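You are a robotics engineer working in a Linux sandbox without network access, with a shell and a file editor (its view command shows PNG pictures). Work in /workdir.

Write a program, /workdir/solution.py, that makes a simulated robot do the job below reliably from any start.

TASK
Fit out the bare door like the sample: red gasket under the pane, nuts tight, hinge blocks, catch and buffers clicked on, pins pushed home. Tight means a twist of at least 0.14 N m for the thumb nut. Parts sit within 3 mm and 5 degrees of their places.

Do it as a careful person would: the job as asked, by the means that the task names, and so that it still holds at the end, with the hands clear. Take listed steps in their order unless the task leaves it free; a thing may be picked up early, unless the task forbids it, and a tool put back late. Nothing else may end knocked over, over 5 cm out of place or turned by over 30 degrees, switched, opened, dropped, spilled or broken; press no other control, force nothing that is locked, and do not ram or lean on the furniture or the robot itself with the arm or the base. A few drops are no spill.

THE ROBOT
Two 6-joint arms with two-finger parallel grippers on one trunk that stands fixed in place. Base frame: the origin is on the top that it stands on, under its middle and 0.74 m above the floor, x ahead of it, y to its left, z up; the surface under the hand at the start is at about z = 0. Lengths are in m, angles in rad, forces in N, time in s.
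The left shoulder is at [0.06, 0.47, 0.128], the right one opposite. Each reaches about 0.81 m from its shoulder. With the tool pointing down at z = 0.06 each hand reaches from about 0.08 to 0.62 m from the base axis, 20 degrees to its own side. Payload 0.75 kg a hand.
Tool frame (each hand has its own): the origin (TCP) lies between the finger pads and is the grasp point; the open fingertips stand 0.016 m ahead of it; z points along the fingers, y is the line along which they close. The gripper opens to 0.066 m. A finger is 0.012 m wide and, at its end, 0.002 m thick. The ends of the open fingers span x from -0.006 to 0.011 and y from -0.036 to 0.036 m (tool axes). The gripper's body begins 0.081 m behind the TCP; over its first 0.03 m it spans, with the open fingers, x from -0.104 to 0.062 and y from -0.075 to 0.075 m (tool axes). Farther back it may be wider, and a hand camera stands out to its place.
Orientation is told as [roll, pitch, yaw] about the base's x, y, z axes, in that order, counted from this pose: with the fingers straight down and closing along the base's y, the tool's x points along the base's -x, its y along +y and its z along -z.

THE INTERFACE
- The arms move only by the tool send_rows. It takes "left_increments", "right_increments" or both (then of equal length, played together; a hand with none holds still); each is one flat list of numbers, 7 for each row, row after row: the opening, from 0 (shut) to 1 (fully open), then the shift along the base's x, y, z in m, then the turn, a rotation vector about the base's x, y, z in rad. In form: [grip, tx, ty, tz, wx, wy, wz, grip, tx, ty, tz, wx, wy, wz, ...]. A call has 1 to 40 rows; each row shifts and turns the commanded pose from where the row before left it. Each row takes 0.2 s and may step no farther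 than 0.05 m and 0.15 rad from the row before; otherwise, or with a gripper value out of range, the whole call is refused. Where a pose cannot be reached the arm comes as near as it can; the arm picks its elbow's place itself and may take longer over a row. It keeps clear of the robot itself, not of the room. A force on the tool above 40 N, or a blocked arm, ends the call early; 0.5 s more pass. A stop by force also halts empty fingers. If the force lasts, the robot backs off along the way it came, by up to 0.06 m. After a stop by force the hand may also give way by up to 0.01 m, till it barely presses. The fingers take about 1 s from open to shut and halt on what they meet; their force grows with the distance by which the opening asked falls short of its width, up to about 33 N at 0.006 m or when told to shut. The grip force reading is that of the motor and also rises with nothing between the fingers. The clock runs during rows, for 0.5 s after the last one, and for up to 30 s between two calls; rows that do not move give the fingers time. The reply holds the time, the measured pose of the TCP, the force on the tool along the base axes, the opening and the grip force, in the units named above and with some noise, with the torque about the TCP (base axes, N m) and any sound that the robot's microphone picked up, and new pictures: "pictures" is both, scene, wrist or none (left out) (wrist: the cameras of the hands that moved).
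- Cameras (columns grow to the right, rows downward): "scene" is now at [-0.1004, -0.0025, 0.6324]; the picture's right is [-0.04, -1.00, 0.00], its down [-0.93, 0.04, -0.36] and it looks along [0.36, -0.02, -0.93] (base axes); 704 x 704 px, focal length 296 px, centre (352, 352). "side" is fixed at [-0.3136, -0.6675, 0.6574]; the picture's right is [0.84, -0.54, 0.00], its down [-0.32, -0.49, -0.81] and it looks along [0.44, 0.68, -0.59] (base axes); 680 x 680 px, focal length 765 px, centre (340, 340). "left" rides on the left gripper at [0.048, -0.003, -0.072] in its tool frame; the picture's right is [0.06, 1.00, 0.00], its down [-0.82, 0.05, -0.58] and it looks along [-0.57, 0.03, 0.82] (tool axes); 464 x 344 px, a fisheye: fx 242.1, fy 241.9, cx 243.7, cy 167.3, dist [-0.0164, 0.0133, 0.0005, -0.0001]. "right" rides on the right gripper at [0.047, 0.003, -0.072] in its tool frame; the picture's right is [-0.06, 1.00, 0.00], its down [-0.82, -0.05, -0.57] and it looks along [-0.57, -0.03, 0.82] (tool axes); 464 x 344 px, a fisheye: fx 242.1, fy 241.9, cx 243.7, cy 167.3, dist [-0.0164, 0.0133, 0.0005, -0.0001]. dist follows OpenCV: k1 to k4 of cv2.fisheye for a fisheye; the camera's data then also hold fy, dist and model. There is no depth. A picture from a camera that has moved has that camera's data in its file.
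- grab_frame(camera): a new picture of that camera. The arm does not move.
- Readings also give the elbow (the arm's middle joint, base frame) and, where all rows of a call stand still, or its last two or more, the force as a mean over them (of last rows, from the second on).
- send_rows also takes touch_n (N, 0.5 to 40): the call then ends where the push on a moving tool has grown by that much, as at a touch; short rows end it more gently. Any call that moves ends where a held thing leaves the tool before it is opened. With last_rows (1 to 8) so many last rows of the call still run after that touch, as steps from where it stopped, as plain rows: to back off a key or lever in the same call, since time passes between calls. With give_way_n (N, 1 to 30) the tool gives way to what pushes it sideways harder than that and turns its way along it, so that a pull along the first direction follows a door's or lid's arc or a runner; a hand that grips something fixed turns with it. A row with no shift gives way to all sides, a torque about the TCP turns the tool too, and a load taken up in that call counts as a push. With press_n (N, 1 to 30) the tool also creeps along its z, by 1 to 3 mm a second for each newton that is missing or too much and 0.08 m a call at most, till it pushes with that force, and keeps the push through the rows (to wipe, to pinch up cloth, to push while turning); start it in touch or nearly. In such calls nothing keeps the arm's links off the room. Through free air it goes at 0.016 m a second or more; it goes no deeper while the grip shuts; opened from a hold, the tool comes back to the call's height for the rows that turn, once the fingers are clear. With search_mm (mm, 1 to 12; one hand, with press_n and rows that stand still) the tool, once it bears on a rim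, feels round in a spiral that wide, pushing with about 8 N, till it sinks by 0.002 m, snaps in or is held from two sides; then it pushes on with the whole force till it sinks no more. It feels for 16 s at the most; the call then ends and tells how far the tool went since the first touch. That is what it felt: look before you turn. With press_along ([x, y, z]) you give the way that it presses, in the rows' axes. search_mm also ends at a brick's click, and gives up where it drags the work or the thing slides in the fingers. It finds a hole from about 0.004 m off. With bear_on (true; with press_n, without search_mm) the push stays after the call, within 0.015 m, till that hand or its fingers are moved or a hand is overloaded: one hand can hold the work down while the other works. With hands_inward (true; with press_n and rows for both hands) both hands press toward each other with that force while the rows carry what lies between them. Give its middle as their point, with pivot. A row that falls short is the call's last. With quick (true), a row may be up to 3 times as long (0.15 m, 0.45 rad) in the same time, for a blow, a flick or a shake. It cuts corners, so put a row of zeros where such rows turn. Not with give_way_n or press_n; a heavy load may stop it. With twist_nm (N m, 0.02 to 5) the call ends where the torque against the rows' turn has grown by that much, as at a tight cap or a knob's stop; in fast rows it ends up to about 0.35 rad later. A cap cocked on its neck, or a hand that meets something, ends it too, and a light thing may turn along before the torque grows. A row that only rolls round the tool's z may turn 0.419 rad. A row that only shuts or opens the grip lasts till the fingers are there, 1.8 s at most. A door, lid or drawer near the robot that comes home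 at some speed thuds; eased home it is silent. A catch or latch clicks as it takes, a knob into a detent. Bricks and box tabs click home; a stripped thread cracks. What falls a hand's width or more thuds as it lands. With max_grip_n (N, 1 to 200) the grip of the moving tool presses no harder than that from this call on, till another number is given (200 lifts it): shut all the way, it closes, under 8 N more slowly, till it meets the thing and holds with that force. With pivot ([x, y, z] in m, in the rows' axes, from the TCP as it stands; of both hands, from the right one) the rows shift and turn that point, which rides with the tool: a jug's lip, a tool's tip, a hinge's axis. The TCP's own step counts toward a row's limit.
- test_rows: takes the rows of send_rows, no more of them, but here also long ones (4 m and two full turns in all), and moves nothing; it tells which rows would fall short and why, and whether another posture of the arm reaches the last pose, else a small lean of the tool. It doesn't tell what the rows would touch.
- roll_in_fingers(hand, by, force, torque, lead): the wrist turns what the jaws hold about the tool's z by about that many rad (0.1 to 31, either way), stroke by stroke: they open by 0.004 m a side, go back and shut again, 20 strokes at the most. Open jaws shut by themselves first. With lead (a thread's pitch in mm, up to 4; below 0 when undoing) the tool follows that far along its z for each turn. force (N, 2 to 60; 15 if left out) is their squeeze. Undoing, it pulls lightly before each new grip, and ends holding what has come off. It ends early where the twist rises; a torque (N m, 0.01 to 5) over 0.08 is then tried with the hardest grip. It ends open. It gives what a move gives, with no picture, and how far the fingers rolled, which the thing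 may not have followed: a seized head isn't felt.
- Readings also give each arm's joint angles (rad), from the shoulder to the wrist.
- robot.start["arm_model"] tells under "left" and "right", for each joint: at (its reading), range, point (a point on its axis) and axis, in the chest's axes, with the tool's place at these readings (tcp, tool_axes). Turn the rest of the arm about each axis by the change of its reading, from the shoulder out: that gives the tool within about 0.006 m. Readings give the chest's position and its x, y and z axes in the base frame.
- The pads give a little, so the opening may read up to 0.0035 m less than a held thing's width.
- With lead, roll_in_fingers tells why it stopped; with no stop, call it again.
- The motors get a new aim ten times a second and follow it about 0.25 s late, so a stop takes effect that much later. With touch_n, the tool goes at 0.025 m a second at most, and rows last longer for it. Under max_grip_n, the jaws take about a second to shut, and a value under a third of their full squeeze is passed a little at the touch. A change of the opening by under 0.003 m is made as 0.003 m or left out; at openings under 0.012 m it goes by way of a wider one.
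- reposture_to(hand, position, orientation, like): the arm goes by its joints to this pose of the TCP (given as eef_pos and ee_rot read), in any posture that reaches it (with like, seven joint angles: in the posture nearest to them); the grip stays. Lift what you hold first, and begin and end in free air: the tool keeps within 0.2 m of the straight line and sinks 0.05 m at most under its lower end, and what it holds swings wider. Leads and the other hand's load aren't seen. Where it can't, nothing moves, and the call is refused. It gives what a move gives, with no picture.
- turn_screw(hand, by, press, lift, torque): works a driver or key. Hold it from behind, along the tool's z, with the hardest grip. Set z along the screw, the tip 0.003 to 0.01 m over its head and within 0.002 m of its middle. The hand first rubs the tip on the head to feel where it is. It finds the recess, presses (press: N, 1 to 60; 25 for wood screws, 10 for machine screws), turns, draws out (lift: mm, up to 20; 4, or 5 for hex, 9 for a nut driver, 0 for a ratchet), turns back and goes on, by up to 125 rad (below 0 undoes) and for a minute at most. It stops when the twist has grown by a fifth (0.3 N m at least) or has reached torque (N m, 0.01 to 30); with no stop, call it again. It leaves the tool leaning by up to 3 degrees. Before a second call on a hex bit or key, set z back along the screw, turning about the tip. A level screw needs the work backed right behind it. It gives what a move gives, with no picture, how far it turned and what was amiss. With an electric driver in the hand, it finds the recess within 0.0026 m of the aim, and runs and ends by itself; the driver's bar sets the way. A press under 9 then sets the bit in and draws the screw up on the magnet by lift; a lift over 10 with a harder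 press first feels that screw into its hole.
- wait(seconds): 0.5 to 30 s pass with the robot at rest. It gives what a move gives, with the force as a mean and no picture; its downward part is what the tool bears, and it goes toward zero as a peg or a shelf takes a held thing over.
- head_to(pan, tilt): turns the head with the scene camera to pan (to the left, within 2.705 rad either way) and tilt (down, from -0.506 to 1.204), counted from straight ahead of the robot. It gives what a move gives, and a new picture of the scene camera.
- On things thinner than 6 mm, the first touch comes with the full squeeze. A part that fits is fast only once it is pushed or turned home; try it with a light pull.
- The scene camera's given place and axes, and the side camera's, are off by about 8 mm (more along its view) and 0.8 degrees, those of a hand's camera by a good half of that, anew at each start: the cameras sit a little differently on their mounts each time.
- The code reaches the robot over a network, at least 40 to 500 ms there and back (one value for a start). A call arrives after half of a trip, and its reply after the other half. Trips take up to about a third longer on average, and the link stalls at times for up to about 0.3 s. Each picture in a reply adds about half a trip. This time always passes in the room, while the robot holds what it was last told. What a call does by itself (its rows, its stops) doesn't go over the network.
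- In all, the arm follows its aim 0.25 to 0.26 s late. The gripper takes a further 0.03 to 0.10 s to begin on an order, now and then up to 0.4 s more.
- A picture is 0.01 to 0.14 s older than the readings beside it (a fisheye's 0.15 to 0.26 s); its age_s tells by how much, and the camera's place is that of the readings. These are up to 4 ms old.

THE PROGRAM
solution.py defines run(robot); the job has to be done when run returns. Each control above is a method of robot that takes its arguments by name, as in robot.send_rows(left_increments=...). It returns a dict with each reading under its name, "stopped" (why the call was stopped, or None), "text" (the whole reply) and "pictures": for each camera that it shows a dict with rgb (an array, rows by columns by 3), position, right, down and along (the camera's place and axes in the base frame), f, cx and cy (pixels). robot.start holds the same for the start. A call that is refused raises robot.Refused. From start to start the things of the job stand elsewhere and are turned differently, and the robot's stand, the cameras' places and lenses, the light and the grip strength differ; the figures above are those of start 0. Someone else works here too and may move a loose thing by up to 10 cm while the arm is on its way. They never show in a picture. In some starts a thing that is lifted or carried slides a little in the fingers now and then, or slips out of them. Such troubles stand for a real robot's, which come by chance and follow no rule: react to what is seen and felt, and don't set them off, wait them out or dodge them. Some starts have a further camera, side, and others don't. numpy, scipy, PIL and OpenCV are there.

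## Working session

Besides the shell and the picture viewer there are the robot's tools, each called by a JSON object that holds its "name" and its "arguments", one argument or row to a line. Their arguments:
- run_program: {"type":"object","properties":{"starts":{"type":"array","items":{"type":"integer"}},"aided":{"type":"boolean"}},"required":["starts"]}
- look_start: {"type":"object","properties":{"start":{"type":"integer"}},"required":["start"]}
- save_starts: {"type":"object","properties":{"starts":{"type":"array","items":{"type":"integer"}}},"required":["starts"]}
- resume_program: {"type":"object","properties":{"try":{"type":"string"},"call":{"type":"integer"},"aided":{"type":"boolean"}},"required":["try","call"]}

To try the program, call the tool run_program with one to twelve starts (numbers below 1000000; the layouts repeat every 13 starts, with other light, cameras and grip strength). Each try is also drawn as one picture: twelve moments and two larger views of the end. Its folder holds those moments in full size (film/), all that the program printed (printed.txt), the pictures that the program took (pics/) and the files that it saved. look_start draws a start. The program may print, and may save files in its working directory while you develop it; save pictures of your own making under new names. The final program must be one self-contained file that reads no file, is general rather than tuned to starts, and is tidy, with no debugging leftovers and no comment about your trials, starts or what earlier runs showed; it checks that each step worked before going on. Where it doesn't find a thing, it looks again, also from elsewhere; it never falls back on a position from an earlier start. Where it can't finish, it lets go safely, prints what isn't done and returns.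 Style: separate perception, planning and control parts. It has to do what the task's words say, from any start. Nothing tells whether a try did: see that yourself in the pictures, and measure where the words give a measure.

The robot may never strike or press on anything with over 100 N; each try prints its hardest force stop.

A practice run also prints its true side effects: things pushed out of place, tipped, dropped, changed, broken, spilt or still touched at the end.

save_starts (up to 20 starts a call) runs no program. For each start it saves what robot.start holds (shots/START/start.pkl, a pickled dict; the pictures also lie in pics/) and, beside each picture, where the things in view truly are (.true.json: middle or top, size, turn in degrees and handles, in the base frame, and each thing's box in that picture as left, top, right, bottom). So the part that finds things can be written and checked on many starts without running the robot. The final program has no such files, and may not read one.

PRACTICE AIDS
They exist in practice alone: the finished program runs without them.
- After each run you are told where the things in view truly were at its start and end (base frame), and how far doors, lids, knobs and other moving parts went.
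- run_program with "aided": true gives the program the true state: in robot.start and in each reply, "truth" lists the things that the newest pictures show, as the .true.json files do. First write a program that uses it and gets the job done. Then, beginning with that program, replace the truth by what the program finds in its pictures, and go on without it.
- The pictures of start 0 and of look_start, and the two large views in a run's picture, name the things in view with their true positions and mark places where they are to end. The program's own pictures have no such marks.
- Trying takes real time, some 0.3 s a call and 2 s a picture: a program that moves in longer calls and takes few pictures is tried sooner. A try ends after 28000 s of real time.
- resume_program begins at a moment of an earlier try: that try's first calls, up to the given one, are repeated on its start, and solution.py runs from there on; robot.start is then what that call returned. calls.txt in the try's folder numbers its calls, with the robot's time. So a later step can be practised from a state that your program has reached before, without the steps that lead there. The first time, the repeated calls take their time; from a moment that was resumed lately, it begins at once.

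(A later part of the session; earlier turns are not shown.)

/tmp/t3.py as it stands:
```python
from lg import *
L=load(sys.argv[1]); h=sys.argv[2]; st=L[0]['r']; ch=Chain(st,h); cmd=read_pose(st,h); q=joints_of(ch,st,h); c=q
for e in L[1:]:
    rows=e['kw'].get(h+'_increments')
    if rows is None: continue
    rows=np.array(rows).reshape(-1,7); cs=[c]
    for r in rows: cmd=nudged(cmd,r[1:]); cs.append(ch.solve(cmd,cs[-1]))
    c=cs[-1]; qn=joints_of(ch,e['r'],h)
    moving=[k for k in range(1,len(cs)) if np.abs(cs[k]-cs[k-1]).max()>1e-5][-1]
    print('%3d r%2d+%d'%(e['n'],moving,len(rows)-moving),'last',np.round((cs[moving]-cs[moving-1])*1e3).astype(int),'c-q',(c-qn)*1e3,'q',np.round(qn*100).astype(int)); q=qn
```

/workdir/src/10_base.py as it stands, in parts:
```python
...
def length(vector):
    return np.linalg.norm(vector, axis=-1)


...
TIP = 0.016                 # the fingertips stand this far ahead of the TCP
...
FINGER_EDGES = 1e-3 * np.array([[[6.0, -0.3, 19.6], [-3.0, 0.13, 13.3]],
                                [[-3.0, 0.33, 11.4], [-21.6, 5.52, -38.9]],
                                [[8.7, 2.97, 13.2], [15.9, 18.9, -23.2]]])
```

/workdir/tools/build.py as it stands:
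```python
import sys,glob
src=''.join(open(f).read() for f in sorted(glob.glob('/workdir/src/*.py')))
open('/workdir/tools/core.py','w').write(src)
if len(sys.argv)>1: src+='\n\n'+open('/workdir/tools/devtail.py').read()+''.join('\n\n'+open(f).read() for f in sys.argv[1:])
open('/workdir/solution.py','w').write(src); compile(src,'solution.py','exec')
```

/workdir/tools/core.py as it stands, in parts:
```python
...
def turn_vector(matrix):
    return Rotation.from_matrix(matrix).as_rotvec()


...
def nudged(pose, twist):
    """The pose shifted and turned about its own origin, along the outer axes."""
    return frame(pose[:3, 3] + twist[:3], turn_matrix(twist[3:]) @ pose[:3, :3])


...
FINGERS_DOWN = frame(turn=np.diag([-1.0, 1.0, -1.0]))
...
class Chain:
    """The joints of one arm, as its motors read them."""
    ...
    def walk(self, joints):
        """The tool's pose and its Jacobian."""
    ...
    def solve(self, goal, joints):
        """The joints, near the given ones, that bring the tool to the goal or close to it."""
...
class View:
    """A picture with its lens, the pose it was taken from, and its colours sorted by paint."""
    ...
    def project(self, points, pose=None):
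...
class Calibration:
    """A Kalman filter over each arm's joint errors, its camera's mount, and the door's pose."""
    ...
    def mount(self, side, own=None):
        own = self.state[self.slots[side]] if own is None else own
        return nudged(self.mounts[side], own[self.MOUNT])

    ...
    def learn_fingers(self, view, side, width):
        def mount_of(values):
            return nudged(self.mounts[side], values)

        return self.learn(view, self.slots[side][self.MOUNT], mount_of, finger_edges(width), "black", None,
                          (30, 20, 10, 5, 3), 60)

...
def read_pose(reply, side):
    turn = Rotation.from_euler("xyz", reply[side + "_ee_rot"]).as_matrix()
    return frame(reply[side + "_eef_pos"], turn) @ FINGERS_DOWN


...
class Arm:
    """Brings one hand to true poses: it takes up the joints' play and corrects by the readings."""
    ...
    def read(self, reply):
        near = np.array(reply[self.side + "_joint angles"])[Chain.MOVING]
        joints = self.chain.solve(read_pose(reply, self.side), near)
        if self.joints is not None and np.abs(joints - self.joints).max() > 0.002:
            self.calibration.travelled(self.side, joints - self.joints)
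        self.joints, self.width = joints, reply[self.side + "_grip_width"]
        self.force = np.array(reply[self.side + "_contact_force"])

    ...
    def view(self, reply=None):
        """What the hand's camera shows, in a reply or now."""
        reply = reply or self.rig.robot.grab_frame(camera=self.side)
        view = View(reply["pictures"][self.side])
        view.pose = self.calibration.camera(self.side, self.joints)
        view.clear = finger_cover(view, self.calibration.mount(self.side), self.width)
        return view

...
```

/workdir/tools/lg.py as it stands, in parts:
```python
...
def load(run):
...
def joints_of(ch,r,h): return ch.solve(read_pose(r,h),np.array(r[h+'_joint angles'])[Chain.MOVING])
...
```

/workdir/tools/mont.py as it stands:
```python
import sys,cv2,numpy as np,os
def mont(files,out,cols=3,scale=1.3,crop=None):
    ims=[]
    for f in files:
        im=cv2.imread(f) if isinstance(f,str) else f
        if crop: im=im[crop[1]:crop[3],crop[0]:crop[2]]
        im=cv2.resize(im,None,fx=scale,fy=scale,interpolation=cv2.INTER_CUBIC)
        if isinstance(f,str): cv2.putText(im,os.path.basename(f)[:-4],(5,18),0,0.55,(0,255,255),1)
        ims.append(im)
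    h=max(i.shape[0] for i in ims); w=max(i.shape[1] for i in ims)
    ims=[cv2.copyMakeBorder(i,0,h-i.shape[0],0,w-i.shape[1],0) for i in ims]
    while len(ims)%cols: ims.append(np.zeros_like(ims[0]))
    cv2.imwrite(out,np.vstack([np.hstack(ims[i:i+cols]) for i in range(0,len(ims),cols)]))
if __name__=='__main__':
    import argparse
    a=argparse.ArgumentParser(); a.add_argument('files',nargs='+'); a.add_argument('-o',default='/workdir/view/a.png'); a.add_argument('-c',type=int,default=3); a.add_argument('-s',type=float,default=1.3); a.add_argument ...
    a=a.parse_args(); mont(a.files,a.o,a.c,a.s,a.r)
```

```bash
cd /workdir; echo $PYTHONPATH; cat > /workdir/py <<'E'
#!/bin/bash
PYTHONPATH=/workdir/tools:$PYTHONPATH exec python3 "$@"
E
chmod +x py; ./py /tmp/t3.py 005_start0 right; ./py /tmp/t3.py 005_start0 left | head -8
```

```text
  2 r 8+0 last [-121    0   32    0  -34  -58] c-q [ 1.4 -5.9  5.4 -7.7 -6.2  3.6] q [-57 -25 193   1 146  -7]
  4 r17+2 last [107  29 -31   0   2  78] c-q [ -4.1  13.6 -22.8   9.3   1.3  -4.2] q [127  23 154  -2 139 127]
  5 r12+2 last [  -3    4    7   -1  -13 -121] c-q [-3.7  7.6 -2.4 -2.3 -5.0 -5.5] q [122  28 164   0 123 -19]
  6 r13+2 last [   5    1   -4   -1    1 -103] c-q [ 10.0  -4.6   3.1 -16.1 -27.0   3.8] q [ 127   32  156    0  128 -154]
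  7 r35+2 last [ -2  -4   8   0  -8 115] c-q [-10.8 -29.6  24.6  13.8 -37.0  -5.9] q [ 120   27  174    0  115  247]
  8 r12+2 last [  -7   -1    3   -2   -1 -113] c-q [-12.5 -12.1   3.1  13.2  -7.8 -20.6] q [ 110   24  181    1  110  109]
  9 r 7+2 last [ 25  11 -17  -4   5 -74] c-q [  2.5   9.5 -14.4  -0.1  -0.8  -8.8] q [ 126   32  169    0  113   55]
 10 r20+0 last [-106  -29   14   -1   15  -35] c-q [-0.8 -1.9  5.9 -8.6 -5.3 -4.1] q [-55 -26 193   0 145  -6]
 19 r15+2 last [  0  24  55   0 -69   0] c-q [-1.9 14.3 -3.4  1.5 -1.2 -1.8] q [ 61  10 190  -3 113  60]
 20 r14+2 last [  0  47  49   0 -96   0] c-q [  9.1  10.0   5.6 -20.4 -15.9  14.9] q [ 67  16 196   1 102 -66]
 21 r14+2 last [  0  57  47   0 -83   0] c-q [ -7.0  18.8   5.1   8.0 -14.7 -10.9] q [101 -34 237  -3 113 101]
 22 r14+2 last [  -1   66   58   -1 -124    1] c-q [  7.7  23.4   4.4 -11.3 -15.0  12.7] q [110 -23 243  -1  94 -22]
 23 r14+2 last [  0  57  54   0 -90  -1] c-q [-16.8  33.0  15.7   6.1 -31.9  -9.6] q [ 81 -66 258  -1 122  80]
 24 r14+2 last [  -2   74   71   -1 -145    1] c-q [ 17.5  47.6  11.1 -18.9 -47.0  23.3] q [ 94 -56 267   0 102 -37]
 25 r14+2 last [  0  32  57   0 -74  -1] c-q [ -6.4  20.9  10.9  16.4 -24.6 -10.4] q [152 -17 222  -3 110 151]
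 26 r14+2 last [  -1   60   50   -1 -110    1] c-q [  2.2  28.8   3.5  -5.0 -19.8  -0.3] q [158  -4 224  -2  94  27]
 27 r14+2 last [  0  60  41   0 -80  -2] c-q [-14.0  25.1   8.9  13.8 -25.4 -12.8] q [125 -21 227  -1 109 124]
 28 r14+2 last [  -1   62   51   -1 -114    1] c-q [  5.9  31.6   4.1  -9.4 -25.5   5.4] q [132  -9 230  -2  94   1]
 29 r21+0 last [  0  23  36   0 -59  -2] c-q [-14.0   3.7  25.9  22.1 -42.6 -17.4] q [121  33 162  -2 120 213]
 30 r 1+0 last [ -2 -30  16   4 -18 -11] c-q [-15.2 -18.6  22.3  24.0 -38.4 -25.7] q [121  33 164  -2 118 213]
 31 r 1+0 last [ -1 -22 -14   2   5  -4] c-q [-13.9 -20.1   9.8  22.6 -37.8 -26.9] q [121  30 164  -1 118 212]
 32 r 1+0 last [ 9 -1 -3 -5  0 -1] c-q [ -4.4 -20.9   9.6  19.3 -38.0 -26.1] q [121  30 164  -1 119 212]
 33 r 1+0 last [ 2 -1  0 -1 -1 11] c-q [ -4.8 -20.1  10.9  21.1 -38.9 -17.8] q [121  30 164  -2 118 212]
 34 r17+0 last [  0  18  40   1 -58  -2] c-q [  1.8  15.7   2.9   2.4 -11.4 -12.0] q [ 137   44  143    2  129   53]
 35 r 1+0 last [ 11 -26  31 -32 -41  22] c-q [ 3.7 -9.9  0.6 -2.8 -8.4  2.1] q [138  43 147  -1 125  53]
 36 r 1+0 last [  2 -21 -15  -6   5  14] c-q [  1.4 -12.7  -7.3   2.1 -10.4  -0.3] q [138  42 146  -2 125  55]
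 37 r 1+0 last [ -9  -3  15   5  -5 -11] c-q [-7.1 -9.4  0.0  2.1 -8.5 -9.1] q [138  41 147  -1 125  55]
 38 r 1+0 last [ -2  26 -15  -1   5   0] c-q [ -5.3  17.0 -16.5   0.9  -2.4  -5.9] q [138  41 147  -1 124  55]
 39 r 9+0 last [  0  18  40   0 -58  -1] c-q [ -6.8  13.0   2.8  10.4 -10.0  -4.7] q [126  44 142  -3 127 117]
 40 r 1+0 last [ -3 -26   8  15  -6 -11] c-q [-10.4 -12.7   4.6  18.2 -12.3 -14.8] q [126  44 142  -2 127 117]
 41 r 1+0 last [ -4  -5   1   8  -2 -10] c-q [ -9.5 -12.6   4.4  13.1 -12.5 -17.5] q [125  44 143  -1 126 116]
 42 r 1+0 last [ 9  0 -3 -5  0 -3] c-q [ -2.4 -10.1   0.4  14.1 -10.6 -17.1] q [126  44 143  -1 126 116]
 43 r 1+0 last [ -9  26 -12   5   5   8] c-q [-11.1  14.9 -13.6  14.9  -6.6  -7.7] q [126  44 143  -1 126 116]
 44 r12+0 last [  0  16  42   0 -58  -1] c-q [-13.1   2.8  22.8  18.1 -37.5 -13.9] q [121  51 130  -4 132 220]
 45 r 1+0 last [-10 -26  15  25 -17 -21] c-q [-13.3 -24.3  33.3  24.7 -46.7 -22.1] q [120  51 131  -2 131 219]
 46 r 1+0 last [ 0 -9 10  6 -9 -8] c-q [-10.5 -28.1  27.9  17.1 -39.9 -15.5] q [119  51 132  -1 130 218]
 47 r 1+0 last [  9  -4 -14  -8   6  11] c-q [ -2.9 -27.4  14.5  17.2 -37.1  -6.8] q [120  50 132  -1 130 218]
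 48 r 1+0 last [ 1 26 -4  2  3  5] c-q [ -6.2  -0.4   9.6  21.9 -33.1 -16.5] q [120  50 132  -2 130 219]
 49 r 9+2 last [ -18  -16   -9    0   27 -128] c-q [-11.0 -18.1   7.0  12.3 -15.9 -21.4] q [ 103   32  134    1  150  103]
 50 r 2+2 last [  41  118 -192  -14   61   38] c-q [ -6.1  -0.5  10.3   8.9 -21.0  -2.6] q [111  55  97  -1 161 110]
 51 r 7+2 last [  4 -48  74 -68 -55  19] c-q [ -1.5 -14.4  10.2   0.9 -14.3   9.7] q [115  20 148 -48 124 122]
 52 r23+0 last [-110  -23   16    0    9  -79] c-q [  3.5   4.9  17.7  -7.0 -22.0  -1.8] q [-56 -26 191   1 147  -5]
  1 r 6+0 last [-93 -28  66   0 -42  -9] c-q [ 1.3 -4.3  7.0 -4.1 -4.0  3.9] q [-56 -25 193   0 146  -7]
 11 r19+2 last [ 50  24 -33   0  10  37] c-q [ -4.8  -8.1   1.1  15.5 -16.6  -1.5] q [127  46 120  -1 151 126]
 12 r13+2 last [   0    2    9   -3  -10 -111] c-q [ -2.4  12.5 -17.7  -1.7  16.0  -5.7] q [125  47 136  -2 134 -20]
 13 r40+0 last [  2   1  -3   0   2 118] c-q [  27.9   -5.9  -15.9  -12.9  -21.0 1464.3] q [129  52 127  -3 142 305]
 14 r 2+2 last [  1   1  -3   0   2 118] c-q [  29.9   -5.1  -20.3  -18.6  -17.2 1698.6] q [129  52 127  -3 142 305]
 15 r 5+2 last [  -8  -21   46    3  -37 -112] c-q [  28.6  -35.2    7.3  -11.4  -32.9 1682.5] q [124  43 150  -2 124 250]
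 16 r12+2 last [  -7    0    0    2    4 -116] c-q [  14.1  -26.3   -2.7   28.9  -15.2 1653.6] q [ 115   41  155    0  122  110]
 17 r 7+2 last [ 22  16 -26  -2  11 -79] c-q [  20.0   16.5  -53.9   23.6   20.3 1658.4] q [130  50 141  -1 126  53]
```

```bash
cd /workdir; cat > /tmp/t4.py <<'E'
from lg import *
from scipy.optimize import least_squares
np.set_printoptions(precision=1)
def data(run,h):
    L=load(run); st=L[0]['r']; ch=Chain(st,h); P0=read_pose(st,h); cmd=P0; q=joints_of(ch,st,h); c=q; sl=np.zeros(6); out=[]
    B=Arm.PLAY
    for e in L[1:]:
        rows=e['kw'].get(h+'_increments')
        if rows is None: continue
        if 'out of reach' in e['r']['text']: break
        rows=np.array(rows).reshape(-1,7); cs=[c]
        for r in rows: cmd=nudged(cmd,r[1:]); cs.append(ch.solve(cmd,cs[-1]))
        c=cs[-1]; qn=joints_of(ch,e['r'],h)
        for a,b in zip(cs,cs[1:]): sl=np.clip(sl+b-a,-B,B)
        out.append((cmd,qn,sl/B,ch.walk(qn)[1],c-qn,np.abs(rows[-1,1:]).max()==0)); q=qn
    return ch,P0,out
def feats(q):
    return [[1],[1,np.sin(q[1]+.2),np.sin(q[1]+q[2])],[1,np.sin(q[1]+q[2])],[1,np.sin(q[5]),np.cos(q[5])],[1,np.sin(q[5]),np.cos(q[5])],[1]]
for s in (0,2,3,4,5):
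    ch,P0,D=data(f'005_start{s}','right'); A=[];y=[];js=[]
    nf=[len(f)+1 for f in feats(np.zeros(6))]; off=np.r_[0,np.cumsum(nf)]+6
    for cmd,q,sl,J,d,still in D:
        T=np.eye(6); T[3:,3:]=cmd[:3,:3]; M=np.linalg.solve(J,T)
        for j,f in enumerate(feats(q)):
            a=np.zeros(off[-1]); a[:6]=-M[j]; a[off[j]:off[j+1]]=f+[sl[j]]; A.append(a); y.append(d[j]); js.append(j)
    A=np.array(A);y=np.array(y);js=np.array(js)
    reg=np.diag(np.r_[[.3]*3,[.1]*3,[.05]*(off[-1]-6)])
    x=np.linalg.lstsq(np.vstack([A,reg]),np.r_[y,np.zeros(len(reg))],rcond=None)[0]; r=A@x-y
    print(s,len(D),'init off',x[:6]*1e3,'read rot(tool)',turn_vector(P0[:3,:3].T@FINGERS_DOWN[:3,:3])*1e3,'z',P0[2,3])
    print('   ',[np.round(x[off[j]:off[j+1]]*1e3,1).tolist() for j in range(6)]); print('    res',np.array([r[js==j].std() for j in range(6)])*1e3)
E
./py /tmp/t4.py
```

```text
0 42 init off [  0.3   1.4  10.5  -6.8 -17.8  -7.4] read rot(tool) [ -7.0 -14.0   4.0] z 0.2769
    [[-0.0, 3.4], [-53.9, -12.8, 47.7, 12.1], [-5.9, -9.4, 7.0], [1.4, -3.1, -1.7, 1.4], [4.8, -2.9, 0.4, 1.0], [-8.3, 5.6]]
    res [ 2.1  4.0  5.2  2.8  6.2  3.7]
2 42 init off [  0.1   0.6   4.1  -7.5 -13.4  11.2] read rot(tool) [ -9.0 -14.0   2.1] z 0.3347
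    [[-1.7, 3.3], [-3.8, -3.2, -9.8, 11.5], [-29.0, 16.0, 7.8], [0.5, -2.7, -0.4, 1.0], [2.1, 1.2, -1.8, 1.5], [11.0, 5.0]]
    res [ 2.2  2.6  3.5  2.3  3.4  3.2]
3 42 init off [  0.0  -0.7  11.0 -17.3 -13.9  -2.1] read rot(tool) [-19.0 -13.9   7.1] z 0.2047
    [[1.2, 5.1], [-18.3, -20.3, 12.8, 12.0], [2.7, -12.8, 8.0], [0.5, 0.2, -2.0, 1.8], [0.0, -0.3, 1.1, 1.8], [-1.2, 5.6]]
    res [ 2.2  2.4  3.8  2.6  4.2  2.4]
4 42 init off [ -0.2   1.3   9.9 -13.9 -15.9  16.2] read rot(tool) [-14.0 -16.0   6.1] z 0.2059
    [[1.9, 5.1], [-27.1, -14.8, 17.0, 11.7], [-24.2, 9.7, 7.6], [1.2, -0.5, -1.3, 1.0], [7.2, -0.4, -1.1, 0.7], [21.8, 5.3]]
    res [ 2.5  2.8  3.7  1.9  3.7  3.3]
5 42 init off [  0.4   0.2   4.8  -4.3 -14.8  -9.4] read rot(tool) [ -5.0 -16.0   3.0] z 0.2391
    [[0.1, 3.8], [-15.6, -16.3, 5.5, 11.1], [9.6, -17.2, 7.0], [0.9, -1.1, -1.6, 1.3], [-2.0, -0.2, -0.1, 0.8], [-10.8, 5.5]]
    res [ 1.9  3.0  2.2  1.9  2.5  3.0]
```

```bash
cd /workdir; p=runs/005_start1/pics; python3 tools/mont.py $p/067_right.png $p/068_right.png $p/070_right.png $p/029_right.png $p/030_right.png $p/032_right.png $p/033_right.png $p/035_right.png $p/036_right.png  -c 3 -s 1.4
```

```text
(no output)
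```

View /workdir/view/a.png

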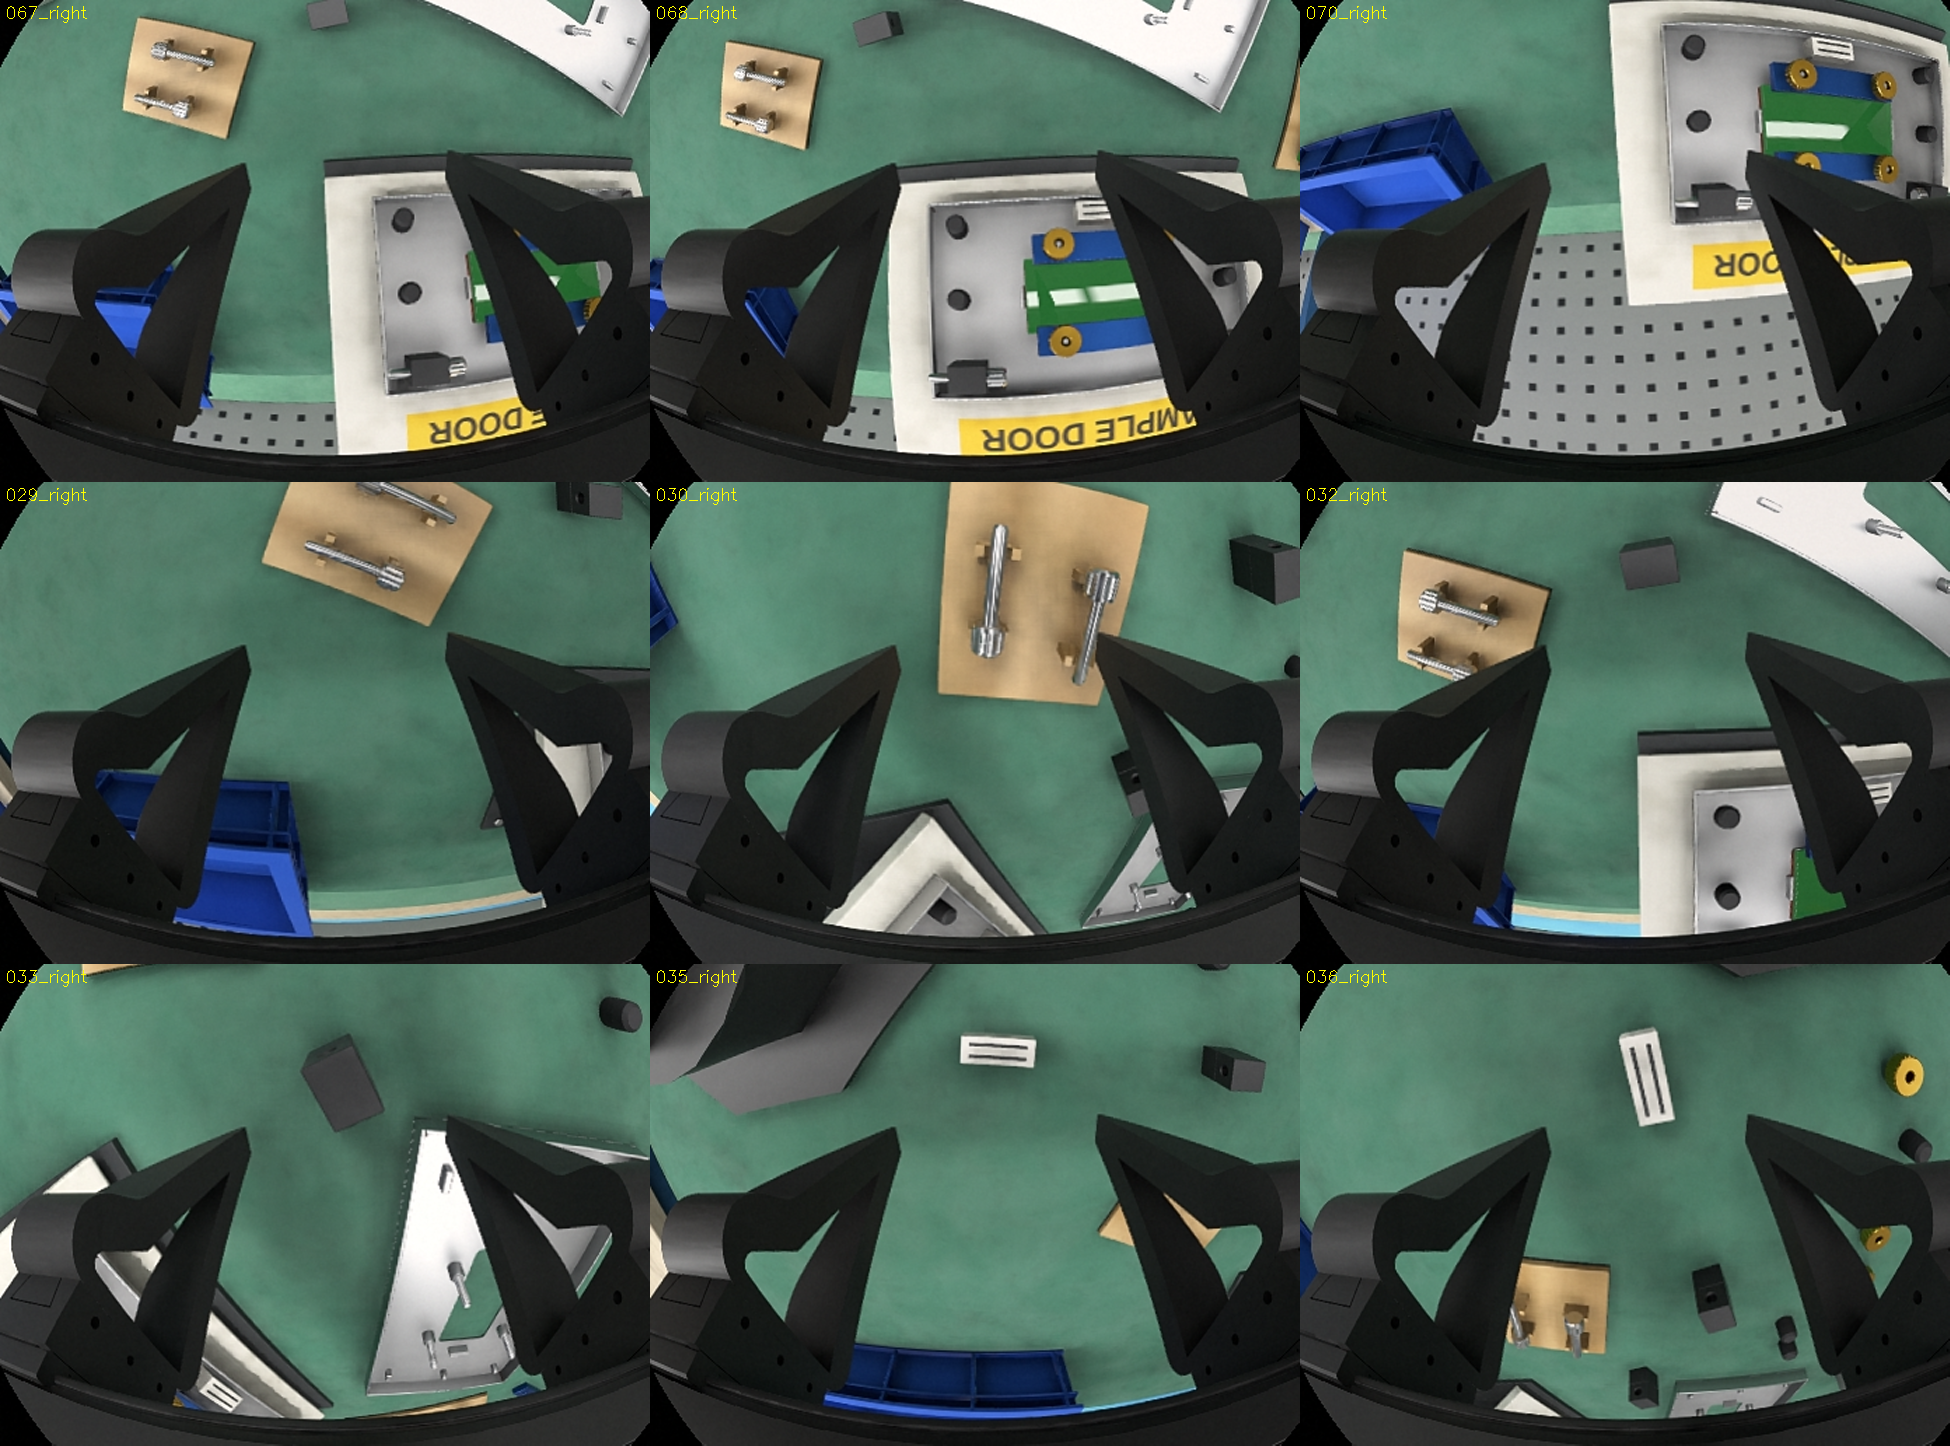

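```bash
cd /workdir; cat > /tmp/z.py <<'E'
import cv2,numpy as np
p='runs/005_start1/pics/'
def c(f,x,y,w,h,s): return cv2.resize(cv2.imread(p+f)[y:y+h,x:x+w],None,fx=s,fy=s,interpolation=cv2.INTER_CUBIC)
def g(im): return (255*(im/255.)**0.6).astype(np.uint8)
a=c('030_right.png',205,15,150,140,4)
b=g(c('036_right.png',262,205,70,70,8))
d=g(c('068_right.png',192,235,70,70,8))
cv2.imwrite('view/a.png',np.hstack([a,b,d]))
E
python3 /tmp/z.py
```

```text
(no output)
```

View /workdir/view/a.png

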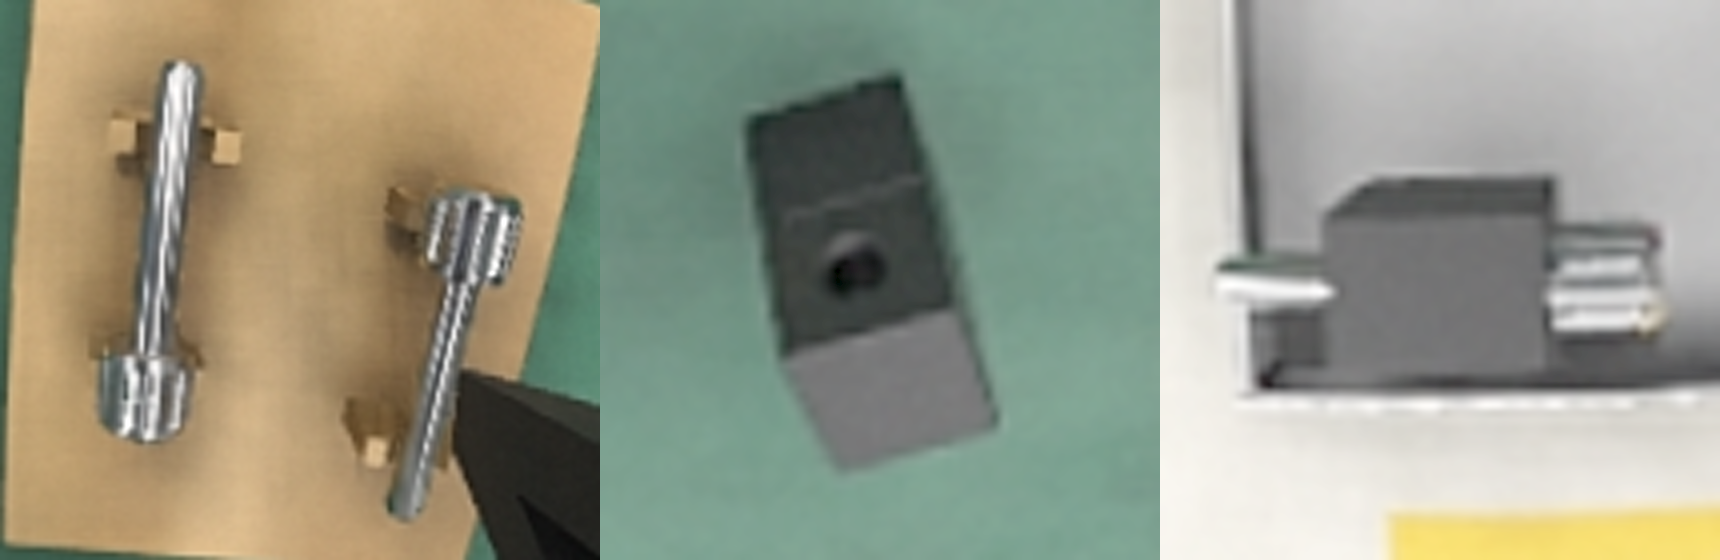

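```bash
cd /workdir; cat > /tmp/z.py <<'E'
from lg import *
from mont import mont
fs=[]
for s,k in ((0,[0,1,2,3]),(3,[0,1,2,3]),(5,[1,3,4,0])):
    L=load(f'005_start{s}'); E=[e for e in L if 'left' in e['r']['pictures'] and e.get('tag') in('window gasket','laser window pane','glazing bar')]
    fs+=[E[i]['r']['pictures']['left']['file'] for i in k]
mont(fs,'view/a.png',4,0.9,(0,0,464,290))
E
./py /tmp/z.py
```

```text
(no output)
```

View /workdir/view/a.png

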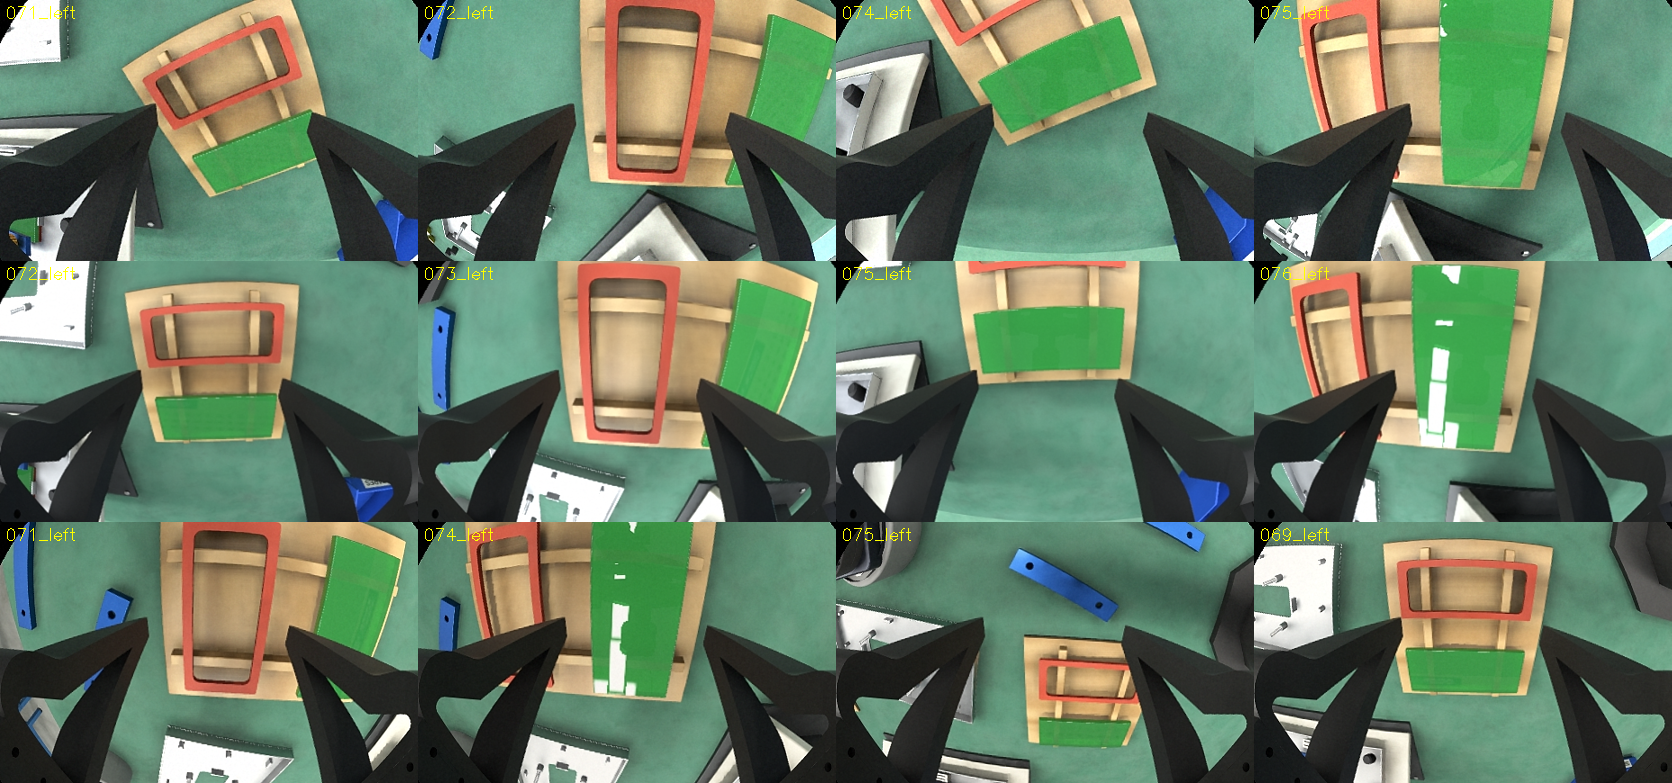

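```bash
cd /workdir; python3 - <<'E'
import re
s=open('src/10_base.py').read()
s+='''

@dataclass(frozen=True)
class Kind:
    """A kind of part. Its frame lies in the middle of its foot, with x along its length."""
    name: str
    paint: str
    size: tuple
    rest: float = 0.0       # the height of its foot where it is laid out
    round: bool = False

    @property
    def bodies(self):
        """The corners of the convex bodies that make up its outline."""
        half, height = np.array(self.size[:2]) / 2, self.size[2]
        angles = np.linspace(0, 2 * np.pi, 32, endpoint=False)
        circle = np.c_[np.cos(angles), np.sin(angles)]
        if self.name == "pin":
            return [np.vstack([np.c_[np.full(32, x), circle * radius + [0, half[1]]] for x in ends])
                    for radius, ends in ((half[1], (-PIN_HEAD / 2, PIN_HEAD / 2)), (0.003, (PIN_HEAD / 2, PIN_TIP)))]
        ring = (circle if self.round else np.array([[1, 1], [-1, 1], [-1, -1], [1, -1]])) * half
        return [np.vstack([np.c_[ring, np.full(len(ring), z)] for z in (0, height)])]


PIN_HEAD, PIN_TIP = 0.012, 0.044    # a pin's frame lies under the middle of its head

GASKET = Kind("gasket", "red", (0.116, 0.052, 0.004), rest=0.016)
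PANE = Kind("pane", "green", (0.116, 0.052, 0.006), rest=0.016)
BAR = Kind("glazing bar", "blue", (0.104, 0.020, 0.008))
NUT = Kind("thumb nut", "brass", (0.020, 0.020, 0.014), round=True)
BLOCK = Kind("hinge block", "black", (0.024, 0.018, 0.033))
CATCH = Kind("catch", "white", (0.036, 0.014, 0.018))
BUFFER = Kind("buffer", "black", (0.015, 0.015, 0.018), round=True)
PIN = Kind("pin", "chrome", (0.050, 0.012, 0.012), rest=0.014)
KINDS = (GASKET, PANE, BAR, NUT, BLOCK, CATCH, BUFFER, PIN)
'''
open('src/10_base.py','w').write(s)
E
cat > /tmp/z.py <<'E'
from lg import *
from mont import mont
ims=[]
def fc(view, mount, width):
    clear = np.ones(view.rgb.shape[:2], np.uint8)
    tip, back, ridge = FINGER_EDGES
    knuckle = np.array([[0.018, 0.025, -0.031], [0.024, 0.027, -0.036],[0.025, 0.04, -0.038], [0.025, 0.2, -0.038], [-0.02, 0.2, -0.08]])
    corners = np.vstack([back[::-1], [[-0.0013, 0, TIP], [0.0082, 0, TIP]], ridge, knuckle,
                         [[-0.04, 0, -0.08], [-0.04, -width / 2, -0.062], [-0.025, 0.006, -0.048]]])
    outline = np.vstack([np.linspace(a, b, 8) for a, b in zip(corners, np.roll(corners, -1, 0))])
    for sign in (-1, 1):
        pixels = view.project((outline + [0, width / 2, 0]) * [1, sign, 1], mount)
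        cv2.fillPoly(clear, [np.round(pixels).astype(np.int32)], 0)
    return cv2.erode(clear, np.ones((3, 3), np.uint8))
for s in (0,9):
    L=pickle.load(open(f'runs/004_start{s}/log.pkl','rb')); C=Calibration(L[0]['r'])
    E=[e['r'] for e in L if e.get('h')=='right' and 'right' in e['r'].get('pictures',{})]
    C.learn_fingers(View(E[0]['pictures']['right']),'right',E[0]['right_grip_width'])
    seen=[]
    for r in E:
        w=r['right_grip_width']
        if any(abs(w-x)<0.012 for x in seen) : continue
        seen.append(w); v=View(r['pictures']['right']); cl=fc(v,C.mount('right'),w)
        im=(255*(v.rgb/255)**0.6).astype(np.uint8)[...,::-1].copy(); cs,_=cv2.findContours(cl,cv2.RETR_LIST,cv2.CHAIN_APPROX_NONE); cv2.drawContours(im,cs,-1,(0,0,255),1); ims.append(im)
    print(seen)
mont(ims[:8],'view/a.png',4,1.0)
E
python3 tools/build.py; ./py /tmp/z.py
```

```text
[0.0661, 0.0531, 0.0299, 0.013, 0.0]
[0.066, 0.0529, 0.0299, 0.0131, 0.0]
```

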